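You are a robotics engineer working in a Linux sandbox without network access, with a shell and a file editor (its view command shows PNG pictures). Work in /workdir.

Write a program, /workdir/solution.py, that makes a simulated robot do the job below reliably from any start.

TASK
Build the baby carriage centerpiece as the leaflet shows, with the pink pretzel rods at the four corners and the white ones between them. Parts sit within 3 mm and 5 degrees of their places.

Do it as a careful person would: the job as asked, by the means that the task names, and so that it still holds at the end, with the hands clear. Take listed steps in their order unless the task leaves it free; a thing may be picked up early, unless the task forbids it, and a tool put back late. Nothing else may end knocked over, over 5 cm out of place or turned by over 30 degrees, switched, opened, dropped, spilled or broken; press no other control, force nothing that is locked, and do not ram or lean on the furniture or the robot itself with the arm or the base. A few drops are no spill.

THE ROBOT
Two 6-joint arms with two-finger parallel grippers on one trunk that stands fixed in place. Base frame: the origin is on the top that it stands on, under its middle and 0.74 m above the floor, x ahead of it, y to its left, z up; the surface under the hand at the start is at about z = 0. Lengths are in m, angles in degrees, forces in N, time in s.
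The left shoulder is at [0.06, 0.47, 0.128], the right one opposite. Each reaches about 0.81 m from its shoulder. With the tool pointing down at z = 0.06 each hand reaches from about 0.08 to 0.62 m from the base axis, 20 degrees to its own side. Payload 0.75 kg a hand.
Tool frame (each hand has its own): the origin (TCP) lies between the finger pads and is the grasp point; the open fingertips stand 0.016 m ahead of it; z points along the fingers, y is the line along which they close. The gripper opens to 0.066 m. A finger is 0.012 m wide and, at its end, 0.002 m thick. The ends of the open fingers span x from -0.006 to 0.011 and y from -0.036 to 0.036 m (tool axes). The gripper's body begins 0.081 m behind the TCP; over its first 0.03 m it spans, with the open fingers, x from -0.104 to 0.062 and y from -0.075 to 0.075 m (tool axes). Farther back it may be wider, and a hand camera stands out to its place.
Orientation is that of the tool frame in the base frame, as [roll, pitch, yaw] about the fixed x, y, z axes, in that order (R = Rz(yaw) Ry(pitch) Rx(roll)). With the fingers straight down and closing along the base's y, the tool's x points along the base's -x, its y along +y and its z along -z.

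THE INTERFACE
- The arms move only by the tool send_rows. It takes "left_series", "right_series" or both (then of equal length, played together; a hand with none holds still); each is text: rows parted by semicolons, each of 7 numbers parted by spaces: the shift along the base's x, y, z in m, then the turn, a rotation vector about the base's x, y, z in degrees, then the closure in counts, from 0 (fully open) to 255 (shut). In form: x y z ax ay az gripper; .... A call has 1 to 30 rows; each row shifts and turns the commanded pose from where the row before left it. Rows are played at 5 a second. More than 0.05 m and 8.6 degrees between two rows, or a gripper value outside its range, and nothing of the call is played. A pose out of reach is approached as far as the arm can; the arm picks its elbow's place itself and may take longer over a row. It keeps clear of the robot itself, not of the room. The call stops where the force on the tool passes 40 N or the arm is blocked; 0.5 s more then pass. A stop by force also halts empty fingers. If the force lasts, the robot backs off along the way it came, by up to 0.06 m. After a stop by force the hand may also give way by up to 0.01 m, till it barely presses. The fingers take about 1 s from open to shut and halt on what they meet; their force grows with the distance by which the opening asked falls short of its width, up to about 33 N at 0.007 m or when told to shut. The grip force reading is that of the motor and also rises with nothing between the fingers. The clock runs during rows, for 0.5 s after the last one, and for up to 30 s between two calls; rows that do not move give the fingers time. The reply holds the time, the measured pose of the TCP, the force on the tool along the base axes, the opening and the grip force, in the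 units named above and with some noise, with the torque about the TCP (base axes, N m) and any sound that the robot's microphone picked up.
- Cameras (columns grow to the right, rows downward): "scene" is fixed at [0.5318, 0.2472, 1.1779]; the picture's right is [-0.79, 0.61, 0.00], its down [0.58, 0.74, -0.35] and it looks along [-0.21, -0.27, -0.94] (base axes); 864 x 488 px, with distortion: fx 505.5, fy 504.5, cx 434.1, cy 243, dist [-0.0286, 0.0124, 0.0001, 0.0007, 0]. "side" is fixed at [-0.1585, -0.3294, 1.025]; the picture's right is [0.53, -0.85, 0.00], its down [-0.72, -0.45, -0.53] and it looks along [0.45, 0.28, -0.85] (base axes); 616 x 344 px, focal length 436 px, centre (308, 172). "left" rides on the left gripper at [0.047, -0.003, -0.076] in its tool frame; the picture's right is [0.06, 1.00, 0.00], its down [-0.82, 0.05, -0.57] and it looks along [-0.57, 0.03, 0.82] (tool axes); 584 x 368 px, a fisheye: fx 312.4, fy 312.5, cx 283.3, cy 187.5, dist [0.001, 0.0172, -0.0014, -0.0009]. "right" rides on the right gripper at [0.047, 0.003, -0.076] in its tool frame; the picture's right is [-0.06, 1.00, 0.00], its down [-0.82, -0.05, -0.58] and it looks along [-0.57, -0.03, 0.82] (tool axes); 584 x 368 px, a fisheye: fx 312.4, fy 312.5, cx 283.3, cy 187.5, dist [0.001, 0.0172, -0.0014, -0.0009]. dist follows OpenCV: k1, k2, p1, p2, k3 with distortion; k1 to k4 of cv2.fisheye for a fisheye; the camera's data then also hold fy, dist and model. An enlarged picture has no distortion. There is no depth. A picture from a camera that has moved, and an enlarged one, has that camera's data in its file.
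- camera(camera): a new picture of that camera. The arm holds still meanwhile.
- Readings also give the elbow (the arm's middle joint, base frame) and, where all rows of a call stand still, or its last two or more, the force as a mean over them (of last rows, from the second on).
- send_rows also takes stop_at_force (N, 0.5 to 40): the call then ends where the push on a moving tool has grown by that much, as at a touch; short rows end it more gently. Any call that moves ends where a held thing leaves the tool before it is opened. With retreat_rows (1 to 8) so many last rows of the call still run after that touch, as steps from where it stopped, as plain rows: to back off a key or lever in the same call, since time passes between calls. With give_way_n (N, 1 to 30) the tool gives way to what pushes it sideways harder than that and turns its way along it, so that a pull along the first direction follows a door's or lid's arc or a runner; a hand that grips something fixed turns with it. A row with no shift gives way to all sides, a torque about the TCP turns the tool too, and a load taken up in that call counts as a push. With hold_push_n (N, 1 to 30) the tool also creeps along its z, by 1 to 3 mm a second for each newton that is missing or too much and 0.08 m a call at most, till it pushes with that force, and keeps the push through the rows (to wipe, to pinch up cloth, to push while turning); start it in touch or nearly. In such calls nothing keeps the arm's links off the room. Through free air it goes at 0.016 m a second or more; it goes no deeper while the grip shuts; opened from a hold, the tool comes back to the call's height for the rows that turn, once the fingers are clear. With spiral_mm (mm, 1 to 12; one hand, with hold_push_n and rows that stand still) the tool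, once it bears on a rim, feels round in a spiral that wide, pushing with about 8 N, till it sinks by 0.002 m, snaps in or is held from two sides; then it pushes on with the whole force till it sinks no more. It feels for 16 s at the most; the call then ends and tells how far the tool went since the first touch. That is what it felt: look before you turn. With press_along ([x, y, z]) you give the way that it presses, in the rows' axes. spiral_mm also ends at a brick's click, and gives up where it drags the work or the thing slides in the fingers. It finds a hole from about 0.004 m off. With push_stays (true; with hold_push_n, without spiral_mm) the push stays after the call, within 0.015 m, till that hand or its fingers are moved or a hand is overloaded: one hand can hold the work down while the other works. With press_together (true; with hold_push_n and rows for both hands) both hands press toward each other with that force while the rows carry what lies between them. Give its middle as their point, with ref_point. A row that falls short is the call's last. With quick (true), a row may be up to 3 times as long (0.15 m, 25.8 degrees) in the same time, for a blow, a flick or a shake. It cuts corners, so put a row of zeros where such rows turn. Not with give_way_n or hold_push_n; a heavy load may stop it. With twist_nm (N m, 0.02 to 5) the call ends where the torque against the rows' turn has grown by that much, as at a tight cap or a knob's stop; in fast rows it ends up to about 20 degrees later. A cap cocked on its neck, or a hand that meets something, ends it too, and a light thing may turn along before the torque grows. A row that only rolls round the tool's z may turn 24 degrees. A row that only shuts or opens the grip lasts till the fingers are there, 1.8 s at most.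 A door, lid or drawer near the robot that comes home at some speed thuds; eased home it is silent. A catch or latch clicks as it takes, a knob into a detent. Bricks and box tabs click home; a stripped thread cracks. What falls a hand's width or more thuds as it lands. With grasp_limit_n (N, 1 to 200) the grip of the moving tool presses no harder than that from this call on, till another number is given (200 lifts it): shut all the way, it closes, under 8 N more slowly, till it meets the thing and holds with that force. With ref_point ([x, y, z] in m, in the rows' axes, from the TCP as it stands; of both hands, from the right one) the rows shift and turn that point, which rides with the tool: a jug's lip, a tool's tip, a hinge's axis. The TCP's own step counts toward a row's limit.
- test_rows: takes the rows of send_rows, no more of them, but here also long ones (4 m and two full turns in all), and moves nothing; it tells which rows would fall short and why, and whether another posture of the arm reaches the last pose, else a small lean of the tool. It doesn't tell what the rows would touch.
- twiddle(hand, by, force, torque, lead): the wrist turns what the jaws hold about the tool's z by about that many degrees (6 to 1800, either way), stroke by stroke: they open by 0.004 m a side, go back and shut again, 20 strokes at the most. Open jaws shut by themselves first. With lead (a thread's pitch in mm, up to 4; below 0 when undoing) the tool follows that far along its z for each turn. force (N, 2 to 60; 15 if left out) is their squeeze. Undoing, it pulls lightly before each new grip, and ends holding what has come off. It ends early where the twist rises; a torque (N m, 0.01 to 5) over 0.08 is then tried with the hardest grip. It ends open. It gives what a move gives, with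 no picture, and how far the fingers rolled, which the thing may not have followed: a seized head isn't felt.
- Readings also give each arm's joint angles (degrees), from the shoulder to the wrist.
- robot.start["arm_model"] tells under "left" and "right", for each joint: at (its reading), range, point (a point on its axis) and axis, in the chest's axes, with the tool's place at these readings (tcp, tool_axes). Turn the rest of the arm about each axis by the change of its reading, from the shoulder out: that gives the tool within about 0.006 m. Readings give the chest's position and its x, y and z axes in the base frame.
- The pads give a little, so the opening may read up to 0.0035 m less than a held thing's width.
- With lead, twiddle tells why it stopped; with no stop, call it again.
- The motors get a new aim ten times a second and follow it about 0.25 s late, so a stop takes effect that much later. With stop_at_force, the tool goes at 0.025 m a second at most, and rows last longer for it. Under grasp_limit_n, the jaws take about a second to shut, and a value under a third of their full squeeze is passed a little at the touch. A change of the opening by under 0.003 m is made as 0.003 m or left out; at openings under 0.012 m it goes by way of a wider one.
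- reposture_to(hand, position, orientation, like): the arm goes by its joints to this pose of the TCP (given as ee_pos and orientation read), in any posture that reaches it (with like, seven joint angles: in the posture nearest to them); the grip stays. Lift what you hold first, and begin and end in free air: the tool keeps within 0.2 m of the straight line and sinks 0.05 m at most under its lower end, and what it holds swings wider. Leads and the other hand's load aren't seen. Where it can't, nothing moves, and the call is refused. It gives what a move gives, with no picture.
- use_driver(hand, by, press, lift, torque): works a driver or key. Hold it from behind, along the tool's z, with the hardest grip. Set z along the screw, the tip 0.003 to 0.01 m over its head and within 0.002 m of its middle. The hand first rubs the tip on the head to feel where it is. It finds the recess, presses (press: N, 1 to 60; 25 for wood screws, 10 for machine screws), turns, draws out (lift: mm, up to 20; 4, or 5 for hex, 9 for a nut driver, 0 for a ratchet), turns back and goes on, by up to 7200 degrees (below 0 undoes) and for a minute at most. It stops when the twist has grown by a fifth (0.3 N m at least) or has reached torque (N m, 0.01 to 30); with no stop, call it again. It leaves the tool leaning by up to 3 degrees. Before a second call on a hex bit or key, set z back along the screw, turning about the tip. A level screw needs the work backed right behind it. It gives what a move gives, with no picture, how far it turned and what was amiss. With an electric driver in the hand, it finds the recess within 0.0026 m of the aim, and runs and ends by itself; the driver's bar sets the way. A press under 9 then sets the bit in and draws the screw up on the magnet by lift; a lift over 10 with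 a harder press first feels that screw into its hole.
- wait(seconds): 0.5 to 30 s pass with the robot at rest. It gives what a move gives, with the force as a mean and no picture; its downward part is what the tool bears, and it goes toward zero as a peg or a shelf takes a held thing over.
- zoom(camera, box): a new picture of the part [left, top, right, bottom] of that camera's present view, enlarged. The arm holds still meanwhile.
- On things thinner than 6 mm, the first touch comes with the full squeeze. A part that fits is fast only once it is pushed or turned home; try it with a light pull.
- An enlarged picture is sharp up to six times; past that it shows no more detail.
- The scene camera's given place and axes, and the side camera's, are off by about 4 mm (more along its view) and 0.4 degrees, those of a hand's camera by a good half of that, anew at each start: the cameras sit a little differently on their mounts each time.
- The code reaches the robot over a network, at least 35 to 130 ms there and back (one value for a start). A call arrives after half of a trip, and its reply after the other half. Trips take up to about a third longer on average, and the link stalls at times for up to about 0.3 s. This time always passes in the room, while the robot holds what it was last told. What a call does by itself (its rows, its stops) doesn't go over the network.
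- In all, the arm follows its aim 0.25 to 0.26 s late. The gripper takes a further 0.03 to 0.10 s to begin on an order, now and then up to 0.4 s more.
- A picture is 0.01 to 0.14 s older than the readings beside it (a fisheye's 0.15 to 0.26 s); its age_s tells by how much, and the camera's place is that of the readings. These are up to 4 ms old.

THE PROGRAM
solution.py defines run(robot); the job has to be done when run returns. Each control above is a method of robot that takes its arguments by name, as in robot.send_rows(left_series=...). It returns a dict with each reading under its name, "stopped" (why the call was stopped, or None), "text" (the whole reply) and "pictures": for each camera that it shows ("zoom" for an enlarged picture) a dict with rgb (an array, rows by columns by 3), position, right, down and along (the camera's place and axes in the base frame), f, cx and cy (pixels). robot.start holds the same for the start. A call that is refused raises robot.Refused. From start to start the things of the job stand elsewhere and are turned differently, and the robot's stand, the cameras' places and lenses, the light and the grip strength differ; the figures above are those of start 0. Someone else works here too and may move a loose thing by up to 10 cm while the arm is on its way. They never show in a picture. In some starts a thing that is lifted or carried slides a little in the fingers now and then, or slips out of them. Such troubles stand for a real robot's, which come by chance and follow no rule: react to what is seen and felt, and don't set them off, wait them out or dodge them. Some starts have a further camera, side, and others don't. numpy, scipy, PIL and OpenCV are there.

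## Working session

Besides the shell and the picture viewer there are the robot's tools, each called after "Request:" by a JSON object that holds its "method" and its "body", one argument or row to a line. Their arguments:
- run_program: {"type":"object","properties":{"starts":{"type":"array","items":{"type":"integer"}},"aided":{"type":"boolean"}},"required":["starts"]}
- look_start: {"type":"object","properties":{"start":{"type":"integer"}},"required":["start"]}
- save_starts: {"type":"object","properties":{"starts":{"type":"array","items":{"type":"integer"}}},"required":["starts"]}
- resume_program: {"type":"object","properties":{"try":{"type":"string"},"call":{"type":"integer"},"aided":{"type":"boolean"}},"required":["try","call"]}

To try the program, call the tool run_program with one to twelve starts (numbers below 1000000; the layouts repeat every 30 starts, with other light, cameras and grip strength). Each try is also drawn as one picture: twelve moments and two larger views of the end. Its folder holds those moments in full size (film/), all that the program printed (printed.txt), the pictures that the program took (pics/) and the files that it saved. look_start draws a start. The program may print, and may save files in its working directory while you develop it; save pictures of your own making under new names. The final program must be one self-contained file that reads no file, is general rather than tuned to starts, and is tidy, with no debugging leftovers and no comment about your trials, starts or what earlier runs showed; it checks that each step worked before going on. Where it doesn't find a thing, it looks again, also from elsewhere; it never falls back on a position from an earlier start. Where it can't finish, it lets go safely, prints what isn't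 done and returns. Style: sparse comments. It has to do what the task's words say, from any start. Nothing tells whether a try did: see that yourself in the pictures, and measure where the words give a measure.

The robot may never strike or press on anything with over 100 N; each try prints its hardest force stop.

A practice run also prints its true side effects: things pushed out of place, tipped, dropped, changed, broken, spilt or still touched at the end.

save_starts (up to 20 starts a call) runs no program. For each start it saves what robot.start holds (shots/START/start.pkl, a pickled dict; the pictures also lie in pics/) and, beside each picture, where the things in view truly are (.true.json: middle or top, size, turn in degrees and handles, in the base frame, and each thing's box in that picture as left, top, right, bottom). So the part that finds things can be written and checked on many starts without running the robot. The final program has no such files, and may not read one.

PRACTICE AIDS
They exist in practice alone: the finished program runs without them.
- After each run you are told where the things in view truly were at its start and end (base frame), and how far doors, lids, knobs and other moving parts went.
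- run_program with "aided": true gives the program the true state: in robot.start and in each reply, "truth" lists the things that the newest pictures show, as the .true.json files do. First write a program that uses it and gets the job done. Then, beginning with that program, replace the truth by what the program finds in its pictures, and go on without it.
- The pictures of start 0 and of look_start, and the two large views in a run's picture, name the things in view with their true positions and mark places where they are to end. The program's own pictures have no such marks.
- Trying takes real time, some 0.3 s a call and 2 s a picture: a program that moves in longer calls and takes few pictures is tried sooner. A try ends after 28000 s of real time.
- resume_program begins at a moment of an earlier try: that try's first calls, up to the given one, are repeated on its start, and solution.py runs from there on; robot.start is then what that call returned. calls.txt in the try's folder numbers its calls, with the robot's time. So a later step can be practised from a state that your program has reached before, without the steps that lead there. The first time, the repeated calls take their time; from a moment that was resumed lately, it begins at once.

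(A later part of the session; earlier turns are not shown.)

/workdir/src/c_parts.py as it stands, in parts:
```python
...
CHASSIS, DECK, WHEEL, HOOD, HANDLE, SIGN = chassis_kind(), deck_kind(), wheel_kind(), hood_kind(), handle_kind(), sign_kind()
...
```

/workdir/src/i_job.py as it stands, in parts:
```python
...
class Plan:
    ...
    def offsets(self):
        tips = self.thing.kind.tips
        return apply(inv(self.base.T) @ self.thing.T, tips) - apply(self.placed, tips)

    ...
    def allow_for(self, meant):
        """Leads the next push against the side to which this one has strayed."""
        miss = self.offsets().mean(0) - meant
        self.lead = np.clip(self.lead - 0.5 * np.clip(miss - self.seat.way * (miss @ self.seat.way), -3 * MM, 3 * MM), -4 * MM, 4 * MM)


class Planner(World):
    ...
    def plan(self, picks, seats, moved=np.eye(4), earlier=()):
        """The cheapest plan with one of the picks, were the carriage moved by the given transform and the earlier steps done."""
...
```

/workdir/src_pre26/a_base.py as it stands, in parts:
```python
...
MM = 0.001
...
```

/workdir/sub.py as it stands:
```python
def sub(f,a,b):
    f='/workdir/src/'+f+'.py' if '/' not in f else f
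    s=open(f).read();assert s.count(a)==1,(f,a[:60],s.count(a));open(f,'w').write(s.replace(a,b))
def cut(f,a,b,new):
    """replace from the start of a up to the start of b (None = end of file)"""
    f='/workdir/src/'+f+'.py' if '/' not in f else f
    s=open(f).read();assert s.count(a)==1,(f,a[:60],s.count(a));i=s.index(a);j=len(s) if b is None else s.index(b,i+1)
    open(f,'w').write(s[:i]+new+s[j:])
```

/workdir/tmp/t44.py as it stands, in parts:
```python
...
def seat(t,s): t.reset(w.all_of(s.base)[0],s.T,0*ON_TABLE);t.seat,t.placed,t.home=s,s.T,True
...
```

```bash
cd /workdir && cat src/i_job.py
```

```text
# ---------------------------------------------------------------- choosing grasps and places

STATION = flat(0.24, 0.0, 45 * DEG)
BACK = shift(z=-0.05)
HOPELESS = 12


def stance(side, poses, width, room):
    """The cost of a few tool poses, for their postures and their room."""
    postures = [ik(side, T) for T in poses]
    cost = max(map(posture_cost, postures))
    if cost > 6:
        return np.inf
    hand = hand_balls(min(width, OPEN))
    least = min(room.clearance(arm_balls(side, q, hand), 0.01) for q in postures)
    return np.inf if least < -0.002 else cost + (max(0.007 - least, 0) / 0.004) ** 2


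def differ(A, B):
    """Whether a plan made for one pose no longer serves for the other."""
    distance, angle = gap(A, B)
    return distance > 0.015 or angle > 10 * DEG


class Plan:
    """A way to take a thing to a seat; placed is the thing's final pose on the seat's base."""

    def __init__(self, cost, arm, thing, grasp, seat, base, placed):
        self.cost, self.arm, self.thing, self.grasp, self.seat, self.base, self.placed = cost, arm, thing, grasp, seat, base, placed
        self.watched_from, self.pecks, self.lead = [], 0, np.zeros(3)

    def goal(self, height, aside=0.0):
        """The tool pose that holds the thing so far out of its seat."""
        return self.base.T @ pose(self.seat.way * height + aside) @ self.placed @ inv(self.thing.local)

    def offsets(self):
        tips = self.thing.kind.tips
        return apply(inv(self.base.T) @ self.thing.T, tips) - apply(self.placed, tips)

    def misfit(self, aside=0.0):
        """How far the thing's highest tip is out of the seat, and how far any is aside."""
        d = self.offsets() - aside
        return (d @ self.seat.way).max(), np.linalg.norm(np.cross(d, self.seat.way), axis=1).max()

    def allow_for(self, meant):
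        """Leads the next push against the side to which this one has strayed."""
        miss = self.offsets().mean(0) - meant
        self.lead = np.clip(self.lead - 0.5 * np.clip(miss - self.seat.way * (miss @ self.seat.way), -3 * MM, 3 * MM), -4 * MM, 4 * MM)


class Planner(World):
    def __init__(self, robot):
        super().__init__(robot)
        self.chance, self.unchecked, self.balks, self.shoves = np.random.default_rng(0), [], [], 0

    @property
    def chassis(self):
        return self.all_of(CHASSIS)[0]

    @property
    def carriage(self):
        return [t for t in self.things if t.rides_on(self.chassis)]

    def free(self, seats):
        return [s for s in seats if not any(t.seat is s and t.home for t in self.things)]

    def loose(self, kind):
        """The parts of a kind to choose from: one that is in a hand or out of true comes first."""
        things = [t for t in self.all_of(kind) if not t.home]
        return [t for t in things if isinstance(t.parent, Arm)] or [t for t in things if t.seat][:1] or things

    def way_out(self, thing):
        return thing.parent.T[:3, :3] @ thing.seat.way * (thing.seat.stroke + 0.016) if thing.seat else 0.04 * EZ

    def pick_cost(self, arm, thing, grasp, T, room):
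        if np.linalg.norm(T[:3, 3] - SHOULDER[arm.side]) > 0.8:
            return np.inf
        T = T @ grasp.T
        return 0.6 * stance(arm.side, [T, T @ BACK, pose(self.way_out(thing)) @ T], grasp.opening, room)

    def picks(self, things, but=()):
        """Each way to take one of the things: its cost, the arm, the thing and the grasp."""
        kind, found = things[0].kind, []
        if isinstance(arm := things[0].parent, Arm):
            return [(0.0, arm, arm.held, Grasp(inv(arm.held.local), arm.width + 0.001, 0))]
        for grasps in (kind.grasps, kind.spare):
            for thing, arm in [(t, a) for t in things for a in self.arms.values() if not a.held]:
                room = self.room(arm, [thing, *but], alone=True)
                found += [(g.cost + 1.5 * thing.shunned.count(g) + self.pick_cost(arm, thing, g, thing.T, room), arm, thing, g)
                          for g in grasps]
            if any(cost < 2 for cost, *_ in found):
                break
        return cheapest(found, None)

    def plan(self, picks, seats, moved=np.eye(4), earlier=()):
        """The cheapest plan with one of the picks, were the carriage moved by the given transform and the earlier steps done."""
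        best, known, things = None, {}, {thing for _, _, thing, _ in picks}
        room = Room([(t.kind, moved @ t.T if t.rides_on(self.chassis) else t.T) for t in self.things if t not in things]
                    + [(kind, moved @ self.all_of(s.base)[0].T @ s.T) for kind, filled in earlier for s in filled])
        for cost, arm, thing, grasp in picks:
            if best and cost > best.cost:
                break
            for seat in [s for s in seats if all(t is thing or t.seat is not s for t in self.things)]:
                base = self.all_of(seat.base)[0]
                B = moved @ base.T
                balked = 2.5 * sum(a is arm and s is seat and not differ(was, B) for a, s, was in self.balks)
                near, far = (pose(B[:3, :3] @ seat.way * (seat.stroke + h)) for h in (0.018, seat.headroom))
                for turned in thing.kind.turns + ([turn(EZ, np.pi)] if thing.kind is DECK else []):
                    T = B @ seat.T @ turned @ grasp.T
                    key = arm.side, (T.round(3) + 0.0).tobytes()
                    if key not in known:
                        known[key] = balked + stance(arm.side, [T, T @ BACK, near @ T], grasp.width + 0.009, room)
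                        if seat.headroom and known[key] < np.inf:
                            known[key] += 0.25 * stance(arm.side, [far @ T], grasp.width, room)
                    total = cost + known[key] + (thing.kind is DECK and gap(B @ turned, STATION)[1] > np.pi / 2)
                    if total < (best.cost if best else np.inf):
                        best = Plan(total, arm, thing, grasp, seat, base, seat.T @ turned)
        return best

    def touch_up(self, picks):
        """A plan for a part that is in its seat but out of true, unless it had better be drawn out first."""
        thing = picks[0][2]
        if not thing.seat or thing.setbacks % 3 == 0:
            return None
        room, T = Room([(t.kind, t.T) for t in self.things if t is not thing]), thing.parent.T @ thing.placed
        for cost, arm, grasp in cheapest((cost + stance(arm.side, [T @ g.T, T @ g.T @ BACK], g.width + 0.009, room), arm, g)
                                         for cost, arm, _, g in picks):
            plan = Plan(cost, arm, thing, grasp, thing.seat, thing.parent, thing.placed)
            out, aside = plan.misfit()
            trace('touch up', thing.kind.name, float(cost), out / MM, aside / MM)
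            return plan if cost < 10 and out < thing.seat.stroke - 0.004 and aside < 3 * MM else None

    def spots(self, thing, rest):
        """Poses for a thing on free parts of the table, the roomiest first."""
        room, chosen = Room([(t.kind, t.T) for t in self.things if t is not thing]), []
        places = [(room.clearance(np.array([[x, y, 0.015, 0]]), 0.14, False), x, y)
                  for x in np.arange(0.1, 0.47, 0.02) for y in np.arange(-0.44, 0.45, 0.02)]
        for free, x, y in sorted(places, reverse=True):
            if free > 0.04 and all(np.hypot(x - u, y - v) > 0.055 for u, v in chosen):
                chosen.append((x, y))
        poses = [flat(x, y, yaw) @ pose(-apply(rest, thing.kind.middle) * (1, 1, 0)) @ rest
                 for x, y in chosen for yaw in np.arange(0, 360, 30) * DEG]
        return [T for T in poses if room.clearance(carried(thing.kind, T), table=False) > 0.015]

    def detour(self, thing, seats):
        """The cost, the arm, the grasp and a spot for laying a thing down where it is handier for its seat."""
        holds = self.picks([thing])[:8]
        onward = [self.plan([(g.cost, arm, thing, g)], seats) for arm in self.arms.values() for g in thing.kind.from_above]
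        onward = cheapest([(p.cost, p.arm, thing, p.grasp) for p in onward if p], 16)
        room, found = Room([(t.kind, t.T) for t in self.things if t is not thing]), []
        for T in self.spots(thing, thing.kind.rests[0]):
            first = cheapest((0.3 * cost + self.pick_cost(arm, thing, g, T, room), arm, g) for cost, arm, _, g in holds)
            for there, arm, grasp in first:
                far = 2 * gap(thing.T, T)[0] + 0.1 * gap(thing.T, T)[1]
                found += [(there + far + cost + self.pick_cost(a, thing, g, T, room), arm, grasp, T) for cost, a, _, g in onward]
        return cheapest(found)

    def stations(self):
        """Poses of the carriage with room to turn, the handiest for both arms first."""
        room = Room([(t.kind, t.T) for t in self.things if t not in self.carriage and not isinstance(t.parent, Arm)])
        spots = []
        for x in np.arange(0.18, 0.4, 0.01):
            for y in np.arange(-0.12, 0.13, 0.01):
                free = room.clearance(np.array([[x, y, 0.02, 0.107]]), table=False)
                spots.append((np.hypot(x - STATION[0, 3], 2 * (y - STATION[1, 3])) + 6 * max(0.012 - free, 0), x, y))
        chosen = []
        for cost, x, y in sorted(spots):
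            if all(np.hypot(x - u, y - v) > 0.035 for _, u, v in chosen) and len(chosen) < 10:
                chosen.append((cost, x, y))
        poses = [(cost + abs(a) * 0.0015, flat(x, y, yaw_of(STATION) + a * DEG + half)) for cost, x, y in chosen
                 for a in (0, 18, -18, 36, -36) for half in (0, np.pi)]
        return [T for _, T in sorted(poses, key=lambda p: p[0] + 0.005 * gap(p[1], self.chassis.T)[1])]

    def tracks(self, goal):
        """Free ways on the table from the carriage's pose to another."""
        carriage, start = self.carriage, self.chassis.T
        room = Room([(t.kind, t.T) for t in self.things if t not in carriage and not isinstance(t.parent, Arm)])
        body = np.concatenate([carried(t.kind, inv(start) @ t.T) for t in carriage])
        need = min(0.006, room.clearance(np.c_[apply(start, body[:, :3]), body[:, 3]], table=False) - 0.001)
        way, short = goal[:2, 3] - start[:2, 3], wrap(yaw_of(goal) - yaw_of(start))
        s = np.linspace(0, 1, int((np.linalg.norm(way) + 0.1 * abs(short)) / 0.007) + 3)
        early, late = np.clip(2 * s, 0, 1), np.clip(2 * s - 1, 0, 1)
        for angle in (short, short - np.sign(short) * 2 * np.pi)[:2 if abs(short) > 2.4 else 1]:
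            for gone, turned in ((s, s), (early, late), (late, early)):
                track = [flat(*(start[:2, 3] + g * way), yaw_of(start) + t * angle) for g, t in zip(gone, turned)]
                if all(room.clearance(np.c_[apply(T, body[:, :3]), body[:, 3]], table=False) > need for T in track):
                    yield track

    def shove_plan(self, goal):
        """An arm, a part of the carriage, a grasp and a track by which to slide the carriage to a pose."""
        chassis, carriage = self.chassis, self.carriage
        handles = [t for t in carriage if t is chassis or t.home and t.kind in (LONG_PANEL, DECK, HOOD)]
        outside = Room([(t.kind, t.T) for t in self.things if t not in carriage and not isinstance(t.parent, Arm)])
        for track in self.tracks(goal):
            best = (np.inf,)
            for arm in [a for a in self.arms.values() if not a.held]:
                for thing in handles:
                    room = self.room(arm, [thing], alone=True)
                    for grasp in thing.kind.grasps:
                        held = inv(chassis.T) @ thing.T @ grasp.T
                        postures = [ik(arm.side, T @ held) for T in track]
                        cost = 2 * grasp.cost + thing.shunned.count(grasp) + max(map(posture_cost, postures))
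                        if cost < best[0] and np.abs(np.diff(postures, axis=0)).max() < 1:
                            cost += stance(arm.side, [track[0] @ held, track[0] @ held @ BACK], grasp.opening, room)
                            cost += stance(arm.side, [T @ held for T in track[::3]] + [goal @ held @ BACK], grasp.opening, outside)
                            if cost < best[0]:
                                best = cost, arm, thing, grasp, track
            if best[0] < 8:
                return best[1:]

    def prospects(self, kind, seats, earlier):
        """A function that tells what each seat would cost, beyond the easiest pick, were the carriage at another pose."""
        things = self.loose(kind)
        thing, picks = things[0], self.picks(things, self.carriage)
        if thing.seat:
            seats, picks = [thing.seat], cheapest([(g.cost, arm, thing, g) for arm in self.arms.values() for g in kind.grasps], None)
        ease, _, thing, _ = picks[0] if picks else (0, None, thing, None)
        picks = [p for p in picks if p[2] is thing][:None if thing.seat else 80]

        def costs(T):
            moved, left = T @ inv(self.chassis.T), picks
            if not thing.seat and not isinstance(thing.parent, Arm) and gap(T, thing.T)[0] < 0.4:
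                room = Room([(t.kind, moved @ t.T) for t in self.carriage])
                left = [(max(cost, g.cost + self.pick_cost(arm, thing, g, thing.T, room)), arm, thing, g) for cost, arm, _, g in picks]
            for cost, arm, _, _ in cheapest(left if not thing.parent else []):
                left = left + [(cost + 2.5 + g.cost, arm, thing, g) for g in kind.from_above]
            plans = [self.plan(cheapest(left, None), [seat], moved, earlier) for seat in seats]
            found = sorted(min(p.cost - ease, HOPELESS) if p else HOPELESS for p in plans)
            return found[:len(things)]
        return costs

    def better_station(self, steps, urgent):
        """A shove to where the arms best reach the parts and free seats of these steps, if one is called for."""
        prospects = [self.prospects(*step, steps[:k]) for k, step in enumerate(steps)]

        def costs(T):
            found = [prospect(T) for prospect in prospects]
            return sum(found, found[0] if steps[0][0] is WHEEL else [])

        now, options, wheels = costs(self.chassis.T), [], sum(bool(t.seat) for t in self.all_of(WHEEL))
        if max(now) < 1.7:
            return None
        for T in self.stations()[:70]:
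            if urgent and prospects[0](T)[0] > now[0] - 1:
                continue
            # Wheels creep along their axles while the carriage slides.
            there, jolts = costs(T), wheels * (0.25 + np.dot(gap(T, self.chassis.T), (3, 0.2)))
            if urgent or sum(there) + jolts < sum(now) - 1.5:
                options.append((sum(there) + jolts + 0.02 * len(options), T))
                if max(there) < 1.2 and wheels < 4 and self.shove_plan(T):
                    break
        for _, T in cheapest(options, None):
            if shove := self.shove_plan(T):
                trace('shove', T[:2, 3], yaw_of(T) / DEG, shove[0].side, shove[1].kind.name, np.array(now), np.array(costs(T)))
                return shove


# ---------------------------------------------------------------- handling the parts
< truncated lines 261-413 >
        if not max(there):
            raise Missing(base)
        if not max(held):
            raise Failed(f'the {thing.kind.name} is not seen in the fingers')

    def post_observer(self, plan):
        """Takes the other hand's camera to where it sees the part go in, each time to another place."""
        def taste(out):
            return 0.8 * (1 - abs(out @ hover[:3, 1])) + 6 * sum(max(out @ u - 0.75, 0) for u in plan.watched_from[-2:])

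        arm, observer, kind, stroke = plan.arm, self.other(plan.arm), plan.thing.kind, plan.seat.stroke
        hover = plan.goal(stroke + 0.016)
        poses = hover, plan.goal(0), plan.goal(0) @ BACK, shift(z=0.06) @ hover
        postures = [q for q in (ik(arm.side, T) for T in poses) if q is not None]
        if not postures:
            raise Failed(f'the seat is out of the {arm.side} arm\'s reach')
        balls = np.concatenate([arm_balls(arm.side, q, self.hand(arm)) for q in postures + [arm.joints]]) + (0, 0, 0, 0.01)
        rest = [t for t in self.things if t is not plan.thing]
        near_tips = kind.points[np.argsort(cdist(kind.points, kind.tips).min(1))[:8]]
        keys = np.r_[apply(plan.goal(stroke + 0.003) @ plan.thing.local, np.r_[kind.tips, kind.tips, near_tips]),
                     apply(plan.goal(0) @ plan.thing.local, (near_tips[::2] + 2 * kind.middle) / 3)]
        scenery = [(t.kind.shape, t.T) for t in rest] + self.masks(arm, postures[0])
        went = not observer.held and self.go_look(observer, keys, (0.2, 0.26, 0.32), 42 if plan.seat.way[2] else 25,
                                                  Room([(t.kind, t.T) for t in rest], balls), scenery, taste)
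        plan.watched_from.append(unit(observer.camera.T[:3, 3] - keys.mean(0)))
        self.make_way(arm, hover, 0.01)
        return went

    def engage(self, plan):
        """Pecks at the seat's mouth until the part's tips are seen to be in."""
        arm, stroke, way = plan.arm, plan.seat.stroke, plan.seat.way
        for _ in range(4):
            aside = np.cross(way, self.chance.normal(size=3)) * min(0.08 * plan.pecks, 0.6) * MM
            # A level axle finds the hole of a wheel that bears on its tip and sweeps down across it.
            level = EZ - way * way[2]
            meant = aside - level * 1.5 * MM
            above, below = aside + plan.lead + level * 2.5 * MM, meant + plan.lead
            for _ in range(3):
                arm.settle(plan.goal(stroke + 0.003, above), 1.0 * MM)
                self.watch(plan, 0.35 * MM)
                if plan.misfit(above)[1] < 1.2 * MM:
                    break
            sweep = [plan.goal(stroke - 0.0015, above), plan.goal(stroke - 0.01, below)]
            arm.glide(*(sweep if level.any() else [plan.goal(stroke - 0.007, below)]), step=0.003, free=False)
            self.slacken(plan.thing)
            self.watch(plan, 0.5 * MM, pushed=0.009)
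            trace('peck', plan.pecks, plan.lead / MM, (plan.misfit()[0] - stroke) / MM)
            plan.pecks += 1
            if plan.misfit()[0] < stroke - 0.003:
                return True
            plan.allow_for(meant)
        return False

    def push_home(self, plan):
        """Pushes an engaged part in; a long way is first tried for a short stretch."""
        for tolerance in mm(1.2, 1.2, 1.5, 2.5):
            before = plan.misfit()[0]
            aim = before - 0.012 if before > 0.045 else -0.0015
            plan.arm.glide(plan.goal(aim, plan.lead), step=0.004, free=False)
            self.slacken(plan.thing)
            self.watch(plan, 0.5 * MM, pushed=max(before - aim, 0.003))
            out, aside = plan.misfit()
            if out < tolerance and aside < 3 * MM:
                return True
            if out > plan.seat.stroke - (0.008 if aim > 0 else 0.003):
                break
            plan.allow_for(0.0)
        return False

    def put(self, plan, engaged=False):
        """Brings a held part home and lets go; engaged says that it is part of the way in already."""
        arm, thing, seat = plan.arm, plan.thing, plan.seat
        for attempt in range(4):
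            try:
                self.post_observer(plan)
                if engaged:
                    self.watch(plan, 0.4 * MM)
                else:
                    if not attempt:
                        self.balks.append((arm, seat, plan.base.T))
                        self.go(arm, plan.goal(seat.stroke + np.clip(seat.headroom, 0.016, 0.046)))
                        self.balks.pop()
                    expected = plan.goal(0)
                    self.slacken(thing)
                    self.watch(plan, 0.8 * MM, wide=True)
                    if differ(expected, plan.goal(0)):
                        raise Failed(f'the {thing.kind.name} or the carriage has shifted')
                    arm.settle(plan.goal(seat.stroke + 0.008), 1.5 * MM)
                    self.watch(plan, 0.3 * MM)
                if (engaged or self.engage(plan)) and self.push_home(plan):
                    return self.release(plan)
            except Dropped:
                raise
            except Failed:
                self.withdraw(plan)
                raise
            self.withdraw(plan)
            engaged = False
        raise Failed(f'the {thing.kind.name} does not go in')

    def withdraw(self, plan):
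        out, aside = plan.misfit()
        left = plan.seat.stroke + 0.016 - out
        if plan.arm.held and left > 0 and aside < 0.03:
            plan.arm.glide(pose(plan.base.T[:3, :3] @ plan.seat.way * left) @ plan.arm.T, step=0.004, free=False)

    def release(self, plan):
        thing, centred = plan.thing, plan.goal(max(plan.misfit()[0], 0))
        thing.reset(plan.base, plan.placed, spread(0.1, 0.1, 0.1, 0.1, 0.1, 0.1))
        thing.seat, thing.placed = plan.seat, plan.placed
        self.unchecked.insert(0, thing)
        self.let_go(plan.arm, plan.grasp.width + (0.02 if thing.kind is SIGN else 0.009), centred)
        self.chassis.loosen(spread(1, 1, 0, 0, 0, 0.5))

    def prop_up(self, sign):
        """Cages a sign that leans in its slot till it stands, as a grip would tip it again on release; returns whether it could."""
        def lean():
            return apply(inv(sign.placed) @ sign.local, HEART) - HEART

        axis = np.abs(lean()[:2]).argmax()
        if abs(lean()[2]) > 2 * MM or abs(lean()[axis]) < 2.5 * MM or abs(yaw_of(inv(sign.placed) @ sign.local)) > 3.5 * DEG:
            return False
        ways = [(g.cost + 1.5 * sign.shunned.count(g) + self.pick_cost(arm, sign, g, sign.T, self.room(arm, [sign], alone=True)), arm, g)
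                for arm in self.arms.values() if not arm.held for g in CAGES[axis]]
        for _, arm, cage in cheapest(ways):
            self.surround(arm, sign, cage)
            sign.shunned.remove(cage)
            off = lean()[axis]
            upright = sign.T @ pose(-np.eye(3)[axis] * (off + np.sign(off) * 0.3 * MM)) @ cage.T
            trace('nudge', axis, lean() / MM, arm.side, float(np.arccos(-cage.T[2, 2]) / DEG))
            self.unchecked.insert(0, sign)
            sign.reset(sign.parent, sign.placed, sign.play())
            arm.open(cage.width + 0.0023)
            arm.glide(upright, step=0.001)
            arm.send(arm.still(10))
            self.let_go(arm, cage.opening, upright)
            return True
        return False

    def off_seat(self, thing):
        """How far and by what angle a part is off its place."""
        kind, T = thing.kind, inv(thing.placed) @ thing.local
        angle = np.linalg.norm(rotvec(T) if kind.spin is None else np.cross(T[:3, :3] @ kind.spin, kind.spin))
        d = apply(thing.local, kind.middle) - apply(thing.placed, kind.middle)
        return np.linalg.norm(d - thing.seat.way * min(d @ thing.seat.way, 0)), angle

    def inspect(self, thing):
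        """Measures where a released part sits; one that seems out of true is measured again from elsewhere."""
        base, tries = thing.parent, thing.setbacks // (2 if thing.kind is SIGN else 1)
        share = (0.75, 0.75, 0.9, 0.9, 1, 1, 1.6)[min(tries, 6)]
        thing.home, found = False, False
        for standing in (True, False):
            thing.reset(base, thing.local, thing.play())
            votes = 0
            for view in self.glances(thing, standing):
                support = self.find(view, thing) if self.see_carriage(view, base) else None
                votes += 0 if support is None else 1 if support else -1
                if votes < -2 or votes > 0 and self.doubt(base, thing, [thing.kind.middle]) < 0.5 * MM:
                    break
            found |= votes > 0
            distance, angle = self.off_seat(thing)
            trace('inspect', thing.kind.name, found, untwist(inv(thing.placed) @ thing.local) / np.r_[[MM] * 3, [DEG] * 3],
                  distance / MM, angle / DEG, 'doubt', self.doubt(base, thing, [thing.kind.middle]) / MM)
            if votes > 0 and distance < 3 * MM * share and angle < 5 * DEG * share:
                thing.home = True
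                return
        if not found:
            raise Missing(thing)
        thing.setbacks += 1

    def shove(self, arm, thing, grasp, track):
        """Slides the carriage over the table."""
        chassis = self.chassis
        self.park(self.other(arm))
        self.close_in(arm, thing, grasp)
        held, drift = inv(chassis.T) @ arm.T, chassis.T @ inv(track[0])
        path = [ik(arm.side, shift(z=0.001) @ blend(drift @ T, T, s) @ held) for T, s in zip(track, np.linspace(0, 1, len(track)))]
        if all(q is not None for q in path):
            arm.follow(path, free=False)
        T = arm.T @ inv(held)
        chassis.reset(None, flat(T[0, 3], T[1, 3], yaw_of(T)), spread(4, 4, 0.1, 0.05, 0.05, 4))
        self.unchecked = [t for t in self.all_of(DECK, WHEEL, thing.kind) if t.seat]
        self.let_go(arm, grasp.opening, arm.T)
        if not self.find(self.picture(arm.side), chassis, True):
            raise Missing(chassis)
        trace('shoved', untwist(inv(track[-1]) @ chassis.T) / np.r_[[MM] * 3, [DEG] * 3])

    def advance(self, steps, fresh):
        """Does the next thing for the first of these steps: moves the carriage, moves a part, or fits one.

        Returns whether there was anything to do.
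        """
        kind, seats = steps[0]
        things = self.loose(kind)
        if kind is SIGN and things[0].seat and things[0].setbacks % 7 and self.prop_up(things[0]):
            return True
        picks = self.picks(things)
        if picks and (plan := self.touch_up(picks)):
            self.grip(plan.arm, plan.thing, plan.grasp)
            self.put(plan, engaged=True)
            return True
        plan = self.plan(picks, [things[0].seat] if things[0].seat else seats)
        cost = plan.cost if plan else np.inf
        if cost > 4 and kind in (HOOD, HANDLE) and isinstance(things[0].parent, Arm):
            return False
        if (fresh or cost > 4) and self.shoves < 12 and (shove := self.better_station(steps, cost > 4)):
            self.shoves += 1
            if not fresh:
                self.census()
            self.shove(*shove)
            return True
        for thing in [t for t in things if not t.parent and cost > 5 and t.setbacks < 4]:
            for total, arm, grasp, T in self.detour(thing, seats):
                trace('detour', kind.name, cost, total, T[:2, 3])
                if total + 1 < cost:
                    thing.setbacks += 1
                    self.take(arm, thing, grasp)
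                    self.lay_down(arm, T)
                    return True
        if plan:
            trace('plan', kind.name, plan.arm.side, float(cost), plan.seat.T[:3, 3] / MM, 'tilt', float(np.arccos(-plan.grasp.T[2, 2]) / DEG))
            if not plan.arm.held:
                self.take(plan.arm, plan.thing, plan.grasp)
            self.put(plan)
        return bool(plan)

    def work_on(self, steps, fresh):
        """Keeps to the leaflet's order, unless a part is hemmed in by those that come after it."""
        if fresh:
            self.census()
        if self.advance(steps, fresh):
            return
        thing = self.loose(steps[0][0])[0]
        if isinstance(thing.parent, Arm):
            return self.set_aside(thing.parent)
        if not thing.setbacks or not any(self.advance(steps[k:], False) for k in range(1, len(steps))):
            raise Stuck(thing)

    def recover(self, trouble):
        thing = trouble.thing
        thing.setbacks += 1
        if isinstance(trouble, Dropped):
            fell, (parent, local, thing.seat) = thing.T, thing.origin
            thing.parent.held = None
            thing.reset(parent, local, 0 * ON_TABLE)
            if parent and self.confirm(thing):
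                return
            thing.reset(None, fell, ON_TABLE)
        self.refind(thing.root)
        if thing.parent and not self.confirm(thing):
            self.refind(thing)

    def open_steps(self):
        """The leaflet's steps that are not done, grouped by what the arms can do without moving the carriage."""
        left = 1 if self.all_of(DECK)[0].local[0, 0] > 0 else -1
        stages = BODY_STEPS, [DECK_STEP], [WHEEL_STEPS[left]], [WHEEL_STEPS[-left], *TOP_STEPS]
        stages = [[(kind, self.free(seats)) for kind, seats in stage if self.free(seats)] for stage in stages]
        return [steps for steps in stages if steps]

    def build(self):
        for arm in self.arms.values():
            self.calibrate_mount(arm)
        self.survey()
        left, troubles, reviewed, trouble = np.inf, 0, False, None
        for _ in range(90):
            try:
                if isinstance(trouble, (Missing, Dropped)):
                    self.recover(trouble)
                trouble = None
                if not self.all_of(PINK_ROD):
                    self.sort_rods()
                while self.unchecked:
                    if self.unchecked[0].seat:
                        self.inspect(self.unchecked[0])
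                    self.unchecked.pop(0)
                if stages := self.open_steps():
                    count = sum(map(len, stages))
                    fresh, left, reviewed = count < left, min(left, count), False
                    held = [arm.held.kind for arm in self.arms.values() if arm.held]
                    begun = [steps[k:] for steps in stages for k, (kind, _) in enumerate(steps) if kind in held]
                    self.work_on((begun or stages)[0], fresh)
                elif reviewed:
                    return
                else:
                    self.unchecked, reviewed = self.all_of(WHEEL, HOOD, HANDLE, WHITE_ROD, PINK_ROD, SIGN), True
            except Failed as error:
                trace('TROUBLE', str(error))
                trouble, troubles = error, troubles + (6 if isinstance(error, Stuck) else 1)
                if troubles > 24:
                    raise
        raise Failed('the parts do not stay in place')
```

```bash
cd /workdir && sed -n 258,416p src/i_job.py; cat src/j_run.py
```

```text
# ---------------------------------------------------------------- handling the parts

class Builder(Planner):
    def go(self, arm, T):
        q = ik(arm.side, T)
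        if q is None:
            raise Failed(f'a pose is out of the {arm.side} arm\'s reach')
        self.travel(arm, q)

    def make_way(self, arm, T, margin=0.035):
        """Parks the other arm if it is near this one's work."""
        other = self.other(arm)
        balls = Room([], arm_balls(other.side, other.joints, self.hand(other)))
        postures = [q for q in (ik(arm.side, T), ik(arm.side, T @ BACK)) if q is not None]
        if any(balls.clearance(arm_balls(arm.side, q, self.hand(arm)), 0.06, False) < margin for q in postures):
            self.park(other)

    def surround(self, arm, thing, grasp):
        """Steers the open fingers round a thing."""
        root, was = thing.root, thing.T
        thing.shunned.append(grasp)
        self.make_way(arm, was @ grasp.T)
        arm.set_opening(grasp.opening)
        self.go(arm, shift(z=0.02) @ was @ grasp.T @ BACK)
        least = 0.33 if thing.setbacks else 0.45
        if self.find(self.picture(arm.side), root, True, least) == 0:
            if not self.find(self.picture(arm.side, apply(root.T, root.kind.points), 0.02), root, True, least):
                raise Missing(root)
        try:
            for back in (0.045, 0.022):
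                if differ(was, thing.T):
                    raise Failed(f'the {thing.kind.name} lies differently than was thought')
                arm.settle(thing.T @ grasp.T @ shift(z=-back), 2 * MM)
                view = self.picture(arm.side, self.in_sight(arm.side, [thing]), 0.035)
                if root is not thing:
                    self.see(view, root, True, least)
                seen = self.find(view, thing, False, least)
                trace('close in', thing.kind.name, seen, untwist(inv(thing.T @ grasp.T) @ arm.T) / np.r_[[MM] * 3, [DEG] * 3])
                if seen == 0:
                    raise Missing(thing)
            arm.settle(thing.T @ grasp.T @ shift(z=-0.012), 1 * MM)
            arm.settle(thing.T @ grasp.T, 1.2 * MM)
        except Failed:
            left = 0.05 + (inv(was @ grasp.T) @ arm.T)[2, 3]
            if left > 0.01:
                arm.glide(arm.T @ shift(z=-left))
            raise

    def close_in(self, arm, thing, grasp):
        self.surround(arm, thing, grasp)
        width = arm.shut(thing.kind.squeeze)
        trace('gripped', thing.kind.name, width / MM, untwist(inv(thing.T @ grasp.T) @ arm.T) / np.r_[[MM] * 3, [DEG] * 3])
        if not max(grasp.width - 0.005, 0.0012) < width < grasp.width + 0.004:
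            self.let_go(arm, grasp.opening, arm.T)
            raise Missing(thing)
        thing.shunned.remove(grasp)

    def let_go(self, arm, opening, centred):
        arm.held = None
        arm.open(opening)
        aside = (inv(arm.T) @ centred)[1, 3]
        if abs(aside) > 1.2 * MM:
            arm.glide(arm.T @ shift(y=aside), free=False)
        arm.glide(centred @ BACK, step=0.008, free=False)

    def grip(self, arm, thing, grasp):
        self.close_in(arm, thing, grasp)
        if thing.parent:
            thing.root.loosen(spread(1, 1, 0, 0, 0, 0.5))
        local = twist(untwist(inv(arm.T) @ thing.T @ grasp.T) * (1, 0, 1, 0, 1, 0)) @ inv(grasp.T)
        thing.origin, thing.seat, arm.held = (thing.parent, thing.local, thing.seat), None, thing
        thing.reset(arm, local, moved_cov(spread(1.2, 0.25, 1.2, 0.8, 2, 0.8), inv(local)))

    def take(self, arm, thing, grasp):
        away = self.way_out(thing)
        self.grip(arm, thing, grasp)
        arm.glide(pose(away) @ arm.T, step=0.006, free=False)
        trace('lifted', arm.width / MM)

    def lay_down(self, arm, T):
        thing = arm.held
        self.make_way(arm, T @ inv(thing.local))
        self.go(arm, shift(z=0.04) @ T @ inv(thing.local))
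        self.slacken(thing)
        self.find(self.picture(arm.side), thing)
        arm.settle(shift(z=0.012) @ T @ inv(thing.local), 2 * MM)
        arm.glide(shift(z=-0.001) @ T @ inv(thing.local), step=0.004, free=False)
        thing.rest = thing.kind.rests[0]
        thing.reset(None, T, 0 * ON_TABLE)
        thing.loosen(0.3 * thing.play())
        self.let_go(arm, arm.width + 0.014, arm.T)

    def set_aside(self, arm):
        """Lays what a hand holds on a free spot: lying if the hand allows it, else as it hangs."""
        thing, room, hanging = arm.held, self.room(arm, alone=True), pose(R=arm.held.T[:3, :3])
        for rest in (thing.kind.rests[0], shift(z=-apply(hanging, thing.kind.points)[:, 2].min()) @ hanging):
            ways = [(stance(arm.side, [T @ inv(thing.local), shift(z=0.04) @ T @ inv(thing.local)], arm.width + 0.014, room), T)
                    for T in self.spots(thing, rest)]
            for _, T in cheapest(ways):
                return self.lay_down(arm, T)

    def slacken(self, thing):
        """Allows for a held part's having slid in the fingers and pushed the carriage."""
        thing.loosen(0.08 * thing.play())
        self.chassis.loosen(spread(1, 1, 0, 0, 0, 0.5) * (4 if thing.kind is WHEEL else 0.1))

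    def doubt(self, base, thing, points):
        cov = self.belief.doubt(base, thing)
        return max(np.sqrt(np.linalg.eigvalsh(moved_cov(cov, pose(-p))[:3, :3])[-1]) for p in points)

    def see_carriage(self, view, base):
        """Fits what a part's place is measured from; returns the best support."""
        if base.kind is CHASSIS and self.all_of(DECK)[0].home:
            return self.see(view, base, True) or 0
        return max([self.see(view, t) or 0 for t in dict.fromkeys((base.root, base))])

    def picture_of(self, plan, name, margin):
        """A picture of a held part at its seat, if this camera sees the part."""
        base, thing, own = plan.base, plan.thing, name == plan.arm.side
        points = self.in_sight(name, [base, thing] if own else [thing])
        if points is not None:
            mouths = apply(base.T @ pose(plan.seat.way * plan.seat.stroke) @ plan.placed, thing.kind.tips)
            return self.picture(name, points, 0.008) if own else self.picture(name, np.r_[mouths, apply(thing.T, thing.kind.points)], margin)

    def watch(self, plan, sure, wide=False, pushed=0.0):
        """Looks at the held part and its seat, from both hands and then from elsewhere, until its tips are known so well."""
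        def see_base(view):
            return (self.see(view, base.root, True) or 0) if wide else self.see_carriage(view, base)

        def known(within):
            return max(there) > 0 and max(held) > 0 and self.doubt(base, thing, thing.kind.tips) < within

        base, thing, observer, margin = plan.base, plan.thing, self.other(plan.arm), 0.06 if wide else 0.02
        views = [view for arm in (observer, plan.arm) if (view := self.picture_of(plan, arm.side, margin))]
        there, held = [0] + [see_base(view) for view in views], [0]
        if views:
            if max(there) < 0.55 and self.rethink(views, base.root, True):
                there.append(1)
            if pushed and thing.kind is not WHEEL:
                way = base.T[:3, :3] @ plan.seat.way
                self.rethink(views, thing, guesses=[pose(way * slid) @ thing.T for slid in np.arange(0.003, min(pushed, 0.024) + 0.003, 0.003)])
            held += [support for view in views if (support := self.see(view, thing)) is not None]
            if min(held[1:], default=0) < 0.55 and (self.rethink(views, thing) or max(held) < 0.5 and self.slipped(views, thing)):
                held.append(1)
        for name in (*self.fixed, observer.side):
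            if known(sure if name in self.fixed else max(2 * sure, 0.7 * MM)):
                break
            if name == observer.side and (not max(there) or len(plan.watched_from) > 4 or not self.post_observer(plan)):
                break
            if view := self.picture_of(plan, name, margin):
                there.append(see_base(view))
                held.append(self.find(view, thing) or 0)
        trace('watch', np.array(there[1:]), np.array(held[1:]), np.array(plan.misfit()) / MM, self.doubt(base, thing, thing.kind.tips) / MM,
              rotvec(inv(base.T) @ thing.T @ inv(plan.placed)) / DEG)
        if not max(there):
            raise Missing(base)
        if not max(held):


def run(robot):
    builder = Builder(robot)
    try:
        builder.build()
    except (Failed, robot.Refused) as error:
        print(f'Stopped: {error}.')
    for arm in builder.arms.values():
        with suppress(Failed, robot.Refused):
            if arm.held:
                builder.set_aside(arm)
    with suppress(Failed, robot.Refused):
        builder.park_both()
    left = [f'{kind.name} ({len(seats)})' for steps in builder.open_steps() for kind, seats in steps]
    print('Not in place: ' + ', '.join(left) + '.' if left else 'The carriage is built.')
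```

```bash
cd /workdir && cat src/f_arm.py; cat tmp/t75.py; cat finalize.py
```

```text
# ---------------------------------------------------------------- the arms

def read_pose(reply, side):
    return pose(reply[side + '_ee_pos'], Rotation.from_euler('xyz', reply[side + '_orientation'], degrees=True).as_matrix())


def read_joints(reply, side):
    """Joint angles from the joint and the pose readings together, which is finer than either."""
    q = np.array(reply[side + '_joint angles'])[[0, 1, 3, 4, 5, 6]] * DEG * SPIN[side]
    T, F = read_pose(reply, side), fk(side, q)
    weight = np.r_[[1 / 5e-5] * 3, [1 / (0.05 * DEG)] * 9]
    miss = np.r_[T[:3, 3] - F[:3, 3], rotvec(T[:3, :3] @ F[:3, :3].T), np.zeros(6)]
    return q + np.linalg.lstsq(np.r_[jacobian(side, q), np.eye(6)] * weight[:, None], miss * weight, rcond=None)[0]


def loads(side, q):
    """Rough gravity torques on the joints, in N m."""
    frames = chain(side, q)
    places = np.array([f[:3, 3] for f in frames])
    axes = np.array([f[:3, k] for f, k in zip(frames, (2, 1, 1, 2, 1, 2))])
    masses = [(1, 8.0, 0.3 * places[1] + 0.7 * places[2]), (2, 7.0, (places[2] + places[4]) / 2),
              (4, 7.0, 0.55 * places[4] + 0.45 * places[6])]
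    return np.array([sum(w * axes[j] @ np.cross(c - places[j], -EZ) for last, w, c in masses if j <= last) for j in range(6)])


def friction(side, q):
    """Middle and half width of the band in which each joint may rest off its aim."""
    g = loads(side, q)
    middle = np.array([0, 0.2, 0, 0, 0, 0]) + np.array([0, 0.19, 0.12, 0.46, 0.46, 0]) * g
    half = np.array([0.14, 0.47, 0.48, 0.16, 0.22, 0.13]) + np.array([0, 0.09, 0, 0, 0, 0]) * np.abs(g)
    return middle * DEG, half * DEG


class Arm(Frame):
    """An arm. Its state is the offset of the true joint angles from those read; its frame is the true tool frame."""

    def __init__(self, robot, belief, side):
        self.robot, self.side, self.parent, self.belief = robot, side, None, belief
        self.at = belief.grow(self, np.diag((np.array([1, 1.2, 1.2, 2.2, 2.5, 2.2]) * DEG) ** 2))
        self.offset, self.q, self.held, self.closure = np.zeros(6), read_joints(robot.start, side), None, 0
        self.width = self.hold = robot.start[side + '_gripper_width']
        self.limit = 200
        self.mount = inv(fk(side, self.q)) @ View(robot.start['pictures'][side]).T
        self.camera = Frame(belief, self, self.mount, spread(2, 2, 2.5, 0.25, 0.25, 0.25))
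        self.command, self.aim, self.astray = None, None, True
        self.trim, self.trim_cov = np.zeros((6, 2)), np.tile(np.diag([0.08, 0.05]) ** 2 * DEG ** 2, (6, 1, 1))

    @property
    def joints(self):
        return self.q + self.offset

    @property
    def T(self):
        return fk(self.side, self.joints)

    def sensitivity(self):
        J = jacobian(self.side, self.joints)
        S = np.zeros((6, len(self.belief.P)))
        S[:, self.at] = np.r_[J[:3] + np.cross(self.T[:3, 3], J[3:].T).T, J[3:]]
        return S

    def correct(self, step):
        self.offset = self.offset + step

    def note(self, q):
        travel = np.abs(q - self.q)
        share = np.minimum((travel + 0.2 * travel.max()) / 0.5, 1)
        self.loosen(np.diag((0.3 * DEG * share) ** 2 + (0.03 * DEG) ** 2 * np.minimum(travel / (0.3 * DEG), 1)))
        self.q = q

    def read(self, reply):
        self.note(read_joints(reply, self.side))
        self.width = reply[self.side + '_gripper_width']

    def band(self, q):
        middle, half = friction(self.side, q)
        return middle + self.trim[:, 0], np.maximum(half + self.trim[:, 1], 0.4 * half)

    def learn(self, lag, moved, way):
        """Updates each joint's band from how far it stayed off its aim after a move in free air."""
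        middle, half = self.band(self.q)
        sweep = min(np.abs(moved[:3]).max() / 0.3, 1)
        self.trim_cov += np.diag([0.004 + 0.035 * sweep, 0.002 + 0.015 * sweep]) ** 2 * DEG ** 2
        miss = np.clip(lag - middle + way * half, -0.5 * DEG, 0.5 * DEG)
        for j in np.flatnonzero(way * (sweep < 0.15)):
            h, P = np.array([1, -way[j]]), self.trim_cov[j]
            gain = P @ h / (h @ P @ h + (0.14 * DEG) ** 2)
            self.trim[j] += gain * miss[j]
            P -= np.outer(gain, h @ P)

    def resync(self):
        """Gives the arm an absolute aim; rows only ever add to it."""
        self.astray = False
        T = fk(self.side, self.q - self.band(self.q)[0])
        angles = np.round(Rotation.from_matrix(T[:3, :3]).as_euler('xyz', degrees=True), 1)
        self.command = pose(np.round(T[:3, 3], 4), Rotation.from_euler('xyz', angles, degrees=True).as_matrix())
        like = np.insert(self.q * SPIN[self.side], 2, 0) / DEG
        try:
            self.read(self.robot.reposture_to(hand=self.side, position=self.command[:3, 3].tolist(), orientation=angles.tolist(),
                                              like=like.round(1).tolist()))
        except self.robot.Refused:
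            self.command = fk(self.side, self.q)
        self.aim = ik(self.side, self.command, self.q)

    def rows_to(self, aim):
        aim = np.clip(aim, Q_LOW + 1.5 * DEG, Q_HIGH - 1.5 * DEG)
        goal, rows = fk(self.side, aim), []
        distance, angle = gap(self.command, goal)
        for left in range(int(max(distance / 0.048, angle / (8.3 * DEG))) + 1, 0, -1):
            T = blend(self.command, goal, 1 / left)
            step = np.round(T[:3, 3] - self.command[:3, 3], 4)
            spin = np.round(rotvec(T[:3, :3] @ self.command[:3, :3].T) / DEG, 1)
            self.command = pose(self.command[:3, 3] + step, rot(spin * DEG) @ self.command[:3, :3])
            rows.append(' '.join([f'{v:.4f}' for v in step] + [f'{v:.1f}' for v in spin] + [str(self.closure)]))
        self.aim = ik(self.side, self.command, aim)
        return rows

    def send(self, rows, **options):
        for i in range(0, len(rows), 30):
            with suppress(self.robot.Refused):
                reply = self.robot.send_rows(**{self.side + '_series': ';'.join(rows[i:i + 30])}, **options)
                self.read(reply)
                if not reply['stopped'] and 'out of reach' not in reply['text']:
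                    continue
                if 'robot\'s body' in reply['text']:
                    self.sidestep()
            self.astray = True
            return

    def sidestep(self):
        """Steps away from the robot's own body, along which the arm is not let move."""
        room, balls = Room([]), arm_balls(self.side, self.q, hand_balls(self.width))
        away = unit([room.clearance(balls + np.r_[e, 0] * MM, table=False) - room.clearance(balls, table=False) for e in np.eye(3)])
        row = ' '.join(f'{v:.4f}' for v in 0.02 * away) + f' 0 0 0 {self.closure}'
        trace('sidestep', self.side, away)
        self.read(self.robot.send_rows(**{self.side + '_series': row}))

    def still(self, count):
        return [f'0 0 0 0 0 0 {self.closure}'] * count

    def follow(self, path, free=True):
        """Moves through postures, leading each joint by its friction; returns whether it was stopped or fell short."""
        if self.astray:
            self.resync()
        before, rows = self.q, []
        path = np.r_[[self.q], np.array(path) - self.offset]
        steps = np.diff(path, axis=0)
        ways = np.sign(steps) * (np.abs(steps).sum(0) > 0.02 * DEG)
        for q, way in zip(path, np.r_[ways[:1], ways]):
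            middle, half = self.band(q)
            rows += self.rows_to(q - middle + way * half)
        lead = self.aim
        self.send(rows + self.still(2) + self.rows_to(path[-1] - middle))
        self.astray |= free and gap(fk(self.side, self.q), fk(self.side, path[-1]))[0] > 0.025
        trace('log', 'move', self.side, before, path[-1], self.q, lead, ways[-1], self.trim.copy(), free, len(rows), bool(self.held))
        if free and not self.astray:
            self.learn(self.q - lead, self.q - before, ways[-1])
        if self.held and (self.astray or self.width < self.hold - 1.5 * MM) and self.shut(self.limit) < 1.2 * MM:
            raise Dropped(self.held)
        return self.astray

    def glide(self, *goals, step=0.012, free=True):
        """Moves along straight lines through some tool poses."""
        path = [self.joints]
        for goal in goals:
            line = tool_line(self.side, path[-1], goal, step)
            if line is None:
                raise Failed(f'a pose is out of the {self.side} arm\'s reach')
            path += line
        return self.follow(path[1:], free)

    def settle(self, goal, near):
        for _ in range(2):
            distance, angle = gap(self.T, goal)
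            if distance + 0.03 * angle < near or self.glide(goal):
                break
        if gap(self.T, goal)[0] > near + 5 * MM:
            raise Failed(f'the {self.side} arm is held up')

    def set_opening(self, width):
        self.closure = int(np.clip(round(255 * (1 - width / OPEN)), 0, 255))

    def open(self, width):
        self.set_opening(width)
        self.send(self.still(2))

    def shut(self, limit):
        self.closure, self.limit = 255, limit
        for _ in range(8):
            before = self.width
            self.send(self.still(3), grasp_limit_n=limit)
            if abs(self.width - before) < 0.5 * MM:
                break
        self.hold = self.width
        return self.width
from rv import *
import re
# every wheel push: how far out it ended, and the fingers' model clearance from the carriage
for run in sys.argv[1:]:
    L=load(run);tr=open(f'runs/{run}/trace.txt').read().split('\n');kind=None;o=[];state=0
    F=[e for e in L if e[0]=='fit' and e[2]['kind']=='wheel']
    for l in tr:
        m=re.match(r'(\d+) \d+s (plan|touch up) ([a-z ]+?) (left|right|[-\d])',l)
        if m: kind=m[3];state=int(m[2]!='plan')*2
        elif kind=='wheel' and ' peck ' in l: state=int(float(l.split()[-1])<-3)
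        elif kind=='wheel' and ' watch ' in l and state:
            if state==2: state=1;continue
            n=int(l.split()[0]);f=[e for e in F if e[1]<=n][-1][2];out=float(re.findall(r'\[([^\]]*)\]',l)[2].split()[0]);state=0
            side=min(f['arms'],key=lambda s:np.linalg.norm(fk(s,f['arms'][s][0])[:3,3]-f['T'][:3,3]));a=f['arms'][side];T=fk(side,a[0]+a[1])
            C=[X for nm,X in f['things'] if nm=='chassis'][0].astype(float);W=inv(C)@f['T'];H=inv(C)@T;b=np.sign(W[1,3])
            room=Room([(KINDS[nm],X.astype(float)) for nm,X in f['things'] if nm in('chassis','long panel','deck')])
            B=arm_balls(side,a[0]+a[1],hand_balls(a[2]))[:66];c=[room.clearance(x[None],table=False) for x in B];k=int(np.argmin(c))
            P=(inv(T)@f['T'])[:3,3]/MM
            print(f"{run[4:]} {n} out {out:5.1f} clear {c[k]/MM:5.1f} ball {k} at {np.round(apply(inv(C),B[k,:3])/MM)} wide-in {H[1,0]*b>0} tilt {np.arccos(-H[2,2])/DEG:.0f} in hand {P.round(1)} dz {W[2,3]/MM-30:.1f}")
"""src/*.py -> solution.py without the trace calls"""
import ast,glob
src=''.join(open(f).read() for f in sorted(glob.glob('/workdir/src/*.py')))
lines=src.split('\n');drop=set()
for node in ast.walk(ast.parse(src)):
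    if isinstance(node,ast.Expr) and isinstance(node.value,ast.Call) and getattr(node.value.func,'id','')=='trace':
        drop|=set(range(node.lineno-1,node.end_lineno))
    if isinstance(node,ast.FunctionDef) and node.name=='trace':
        drop|=set(range(node.lineno-1,node.end_lineno+2))
out='\n'.join(l for i,l in enumerate(lines) if i not in drop)
assert 'trace' not in out
open('/workdir/solution.py','w').write(out)
```

```bash
cd /workdir && rm -rf src_pre27 && cp -r src src_pre27 && cat > tmp/e1.py <<'EOF'
from sub import *
sub('i_job','''            if out > plan.seat.stroke - (0.008 if aim > 0 else 0.003):
                break
            plan.allow_for(0.0)
''','''            if out > plan.seat.stroke - (0.008 if aim > 0 else 0.003):
                break
''')
sub('i_job','''        miss = self.offsets().mean(0) - meant
        self.lead = np.clip(self.lead - 0.5 * np.clip(miss - self.seat.way * (miss @ self.seat.way), -3 * MM, 3 * MM), -4 * MM, 4 * MM)
''','''        miss, most = self.offsets().mean(0) - meant, (1.5 if self.thing.kind is WHEEL else 4) * MM
        self.lead = np.clip(self.lead - 0.5 * np.clip(miss - self.seat.way * (miss @ self.seat.way), -3 * MM, 3 * MM), -most, most)
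''')
EOF
./py tmp/e1.py; diff -r src src_pre27; ./py tmp/t75.py 026_start120 026_start138 2>&1 | head -50
```

```text
diff -r src/i_job.py src_pre27/i_job.py
49,50c49,50
<         miss, most = self.offsets().mean(0) - meant, (1.5 if self.thing.kind is WHEEL else 4) * MM
<         self.lead = np.clip(self.lead - 0.5 * np.clip(miss - self.seat.way * (miss @ self.seat.way), -3 * MM, 3 * MM), -most, most)
---
>         miss = self.offsets().mean(0) - meant
>         self.lead = np.clip(self.lead - 0.5 * np.clip(miss - self.seat.way * (miss @ self.seat.way), -3 * MM, 3 * MM), -4 * MM, 4 * MM)
479a480
>             plan.allow_for(0.0)
start120 362 out   0.3 clear   3.9 ball 11 at [86. 54. 35.] wide-in False tilt 45 in hand [ 3.1  0.1 10.5] dz 0.7
start120 394 out   3.9 clear   5.6 ball 6 at [-26.  55.  34.] wide-in True tilt 36 in hand [3.7 0.  9.7] dz 0.8
start120 417 out   3.3 clear   5.1 ball 6 at [-26.  55.  34.] wide-in True tilt 36 in hand [3.7 0.  9.7] dz 0.7
start120 500 out   0.2 clear   3.2 ball 7 at [-85.  52.  33.] wide-in True tilt 36 in hand [ 3.8 -0.   9.1] dz 0.1
start120 554 out   1.1 clear   6.3 ball 6 at [-26.  56.  33.] wide-in True tilt 46 in hand [ 2.4  0.1 10.2] dz -0.3
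start120 588 out   2.7 clear   5.3 ball 6 at [ 27. -55.  34.] wide-in True tilt 46 in hand [3.8 0.  9.9] dz -0.4
start120 612 out   3.0 clear   5.3 ball 6 at [ 27. -55.  35.] wide-in True tilt 46 in hand [3.7 0.  9.7] dz 0.5
start120 650 out   0.3 clear   3.8 ball 10 at [-26. -54.  36.] wide-in False tilt 45 in hand [3.5 0.1 9.8] dz 2.0
start120 714 out  -0.2 clear   1.3 ball 10 at [26. 52. 37.] wide-in False tilt 46 in hand [1.3 0.  9.6] dz 1.8
start138 300 out   0.1 clear   4.1 ball 11 at [86. 54. 35.] wide-in False tilt 45 in hand [ 3.3  0.1 10.9] dz 0.6
start138 335 out   0.4 clear   2.8 ball 6 at [-26.  52.  34.] wide-in True tilt 35 in hand [4.4 0.  9.7] dz 0.5
start138 403 out   0.8 clear   2.0 ball 7 at [-27. -52.  38.] wide-in True tilt 35 in hand [ 6.7  0.1 13.4] dz 0.3
start138 423 out   4.3 clear   4.9 ball 7 at [-26. -54.  33.] wide-in True tilt 35 in hand [3.9 0.1 8.9] dz 0.2
start138 460 out   3.1 clear   4.3 ball 0 at [ 31. -54.  45.] wide-in True tilt 45 in hand [ 4.3  0.1 10.8] dz 0.6
start138 489 out   3.3 clear  -4.5 ball 48 at [ 153. -113.   95.] wide-in True tilt 44 in hand [ 4.3  0.1 10.8] dz -0.3
start138 550 out   0.8 clear   3.6 ball 6 at [ 25. -54.  35.] wide-in True tilt 35 in hand [ 4.3  0.1 10.8] dz 0.4
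start138 627 out   0.3 clear  -0.2 ball 1 at [ 83. -49.  44.] wide-in True tilt 52 in hand [ 3.7  0.  10.1] dz -0.3
start138 652 out   7.7 clear   5.6 ball 61 at [-128.   61.  146.] wide-in True tilt 46 in hand [ 2.5 -2.2  7.4] dz -0.3
start138 682 out   6.6 clear   6.9 ball 61 at [-124.   71.  146.] wide-in True tilt 48 in hand [-0.4 -2.1  7.3] dz -0.0
start138 721 out   9.4 clear   6.6 ball 61 at [-126.   68.  145.] wide-in True tilt 47 in hand [ 2.3 -2.2  7.3] dz -1.6
start138 778 out  -0.1 clear   3.5 ball 12 at [-22.  55.  36.] wide-in True tilt 39 in hand [ 1.9 -2.2  7.7] dz -1.2
start138 849 out   1.5 clear   5.4 ball 6 at [ 23. -55.  34.] wide-in True tilt 36 in hand [ 2.4 -2.3 10.4] dz 0.2
start138 881 out   1.2 clear   2.3 ball 1 at [-80.  52.  44.] wide-in True tilt 52 in hand [4.3 0.1 9.6] dz -0.1
```

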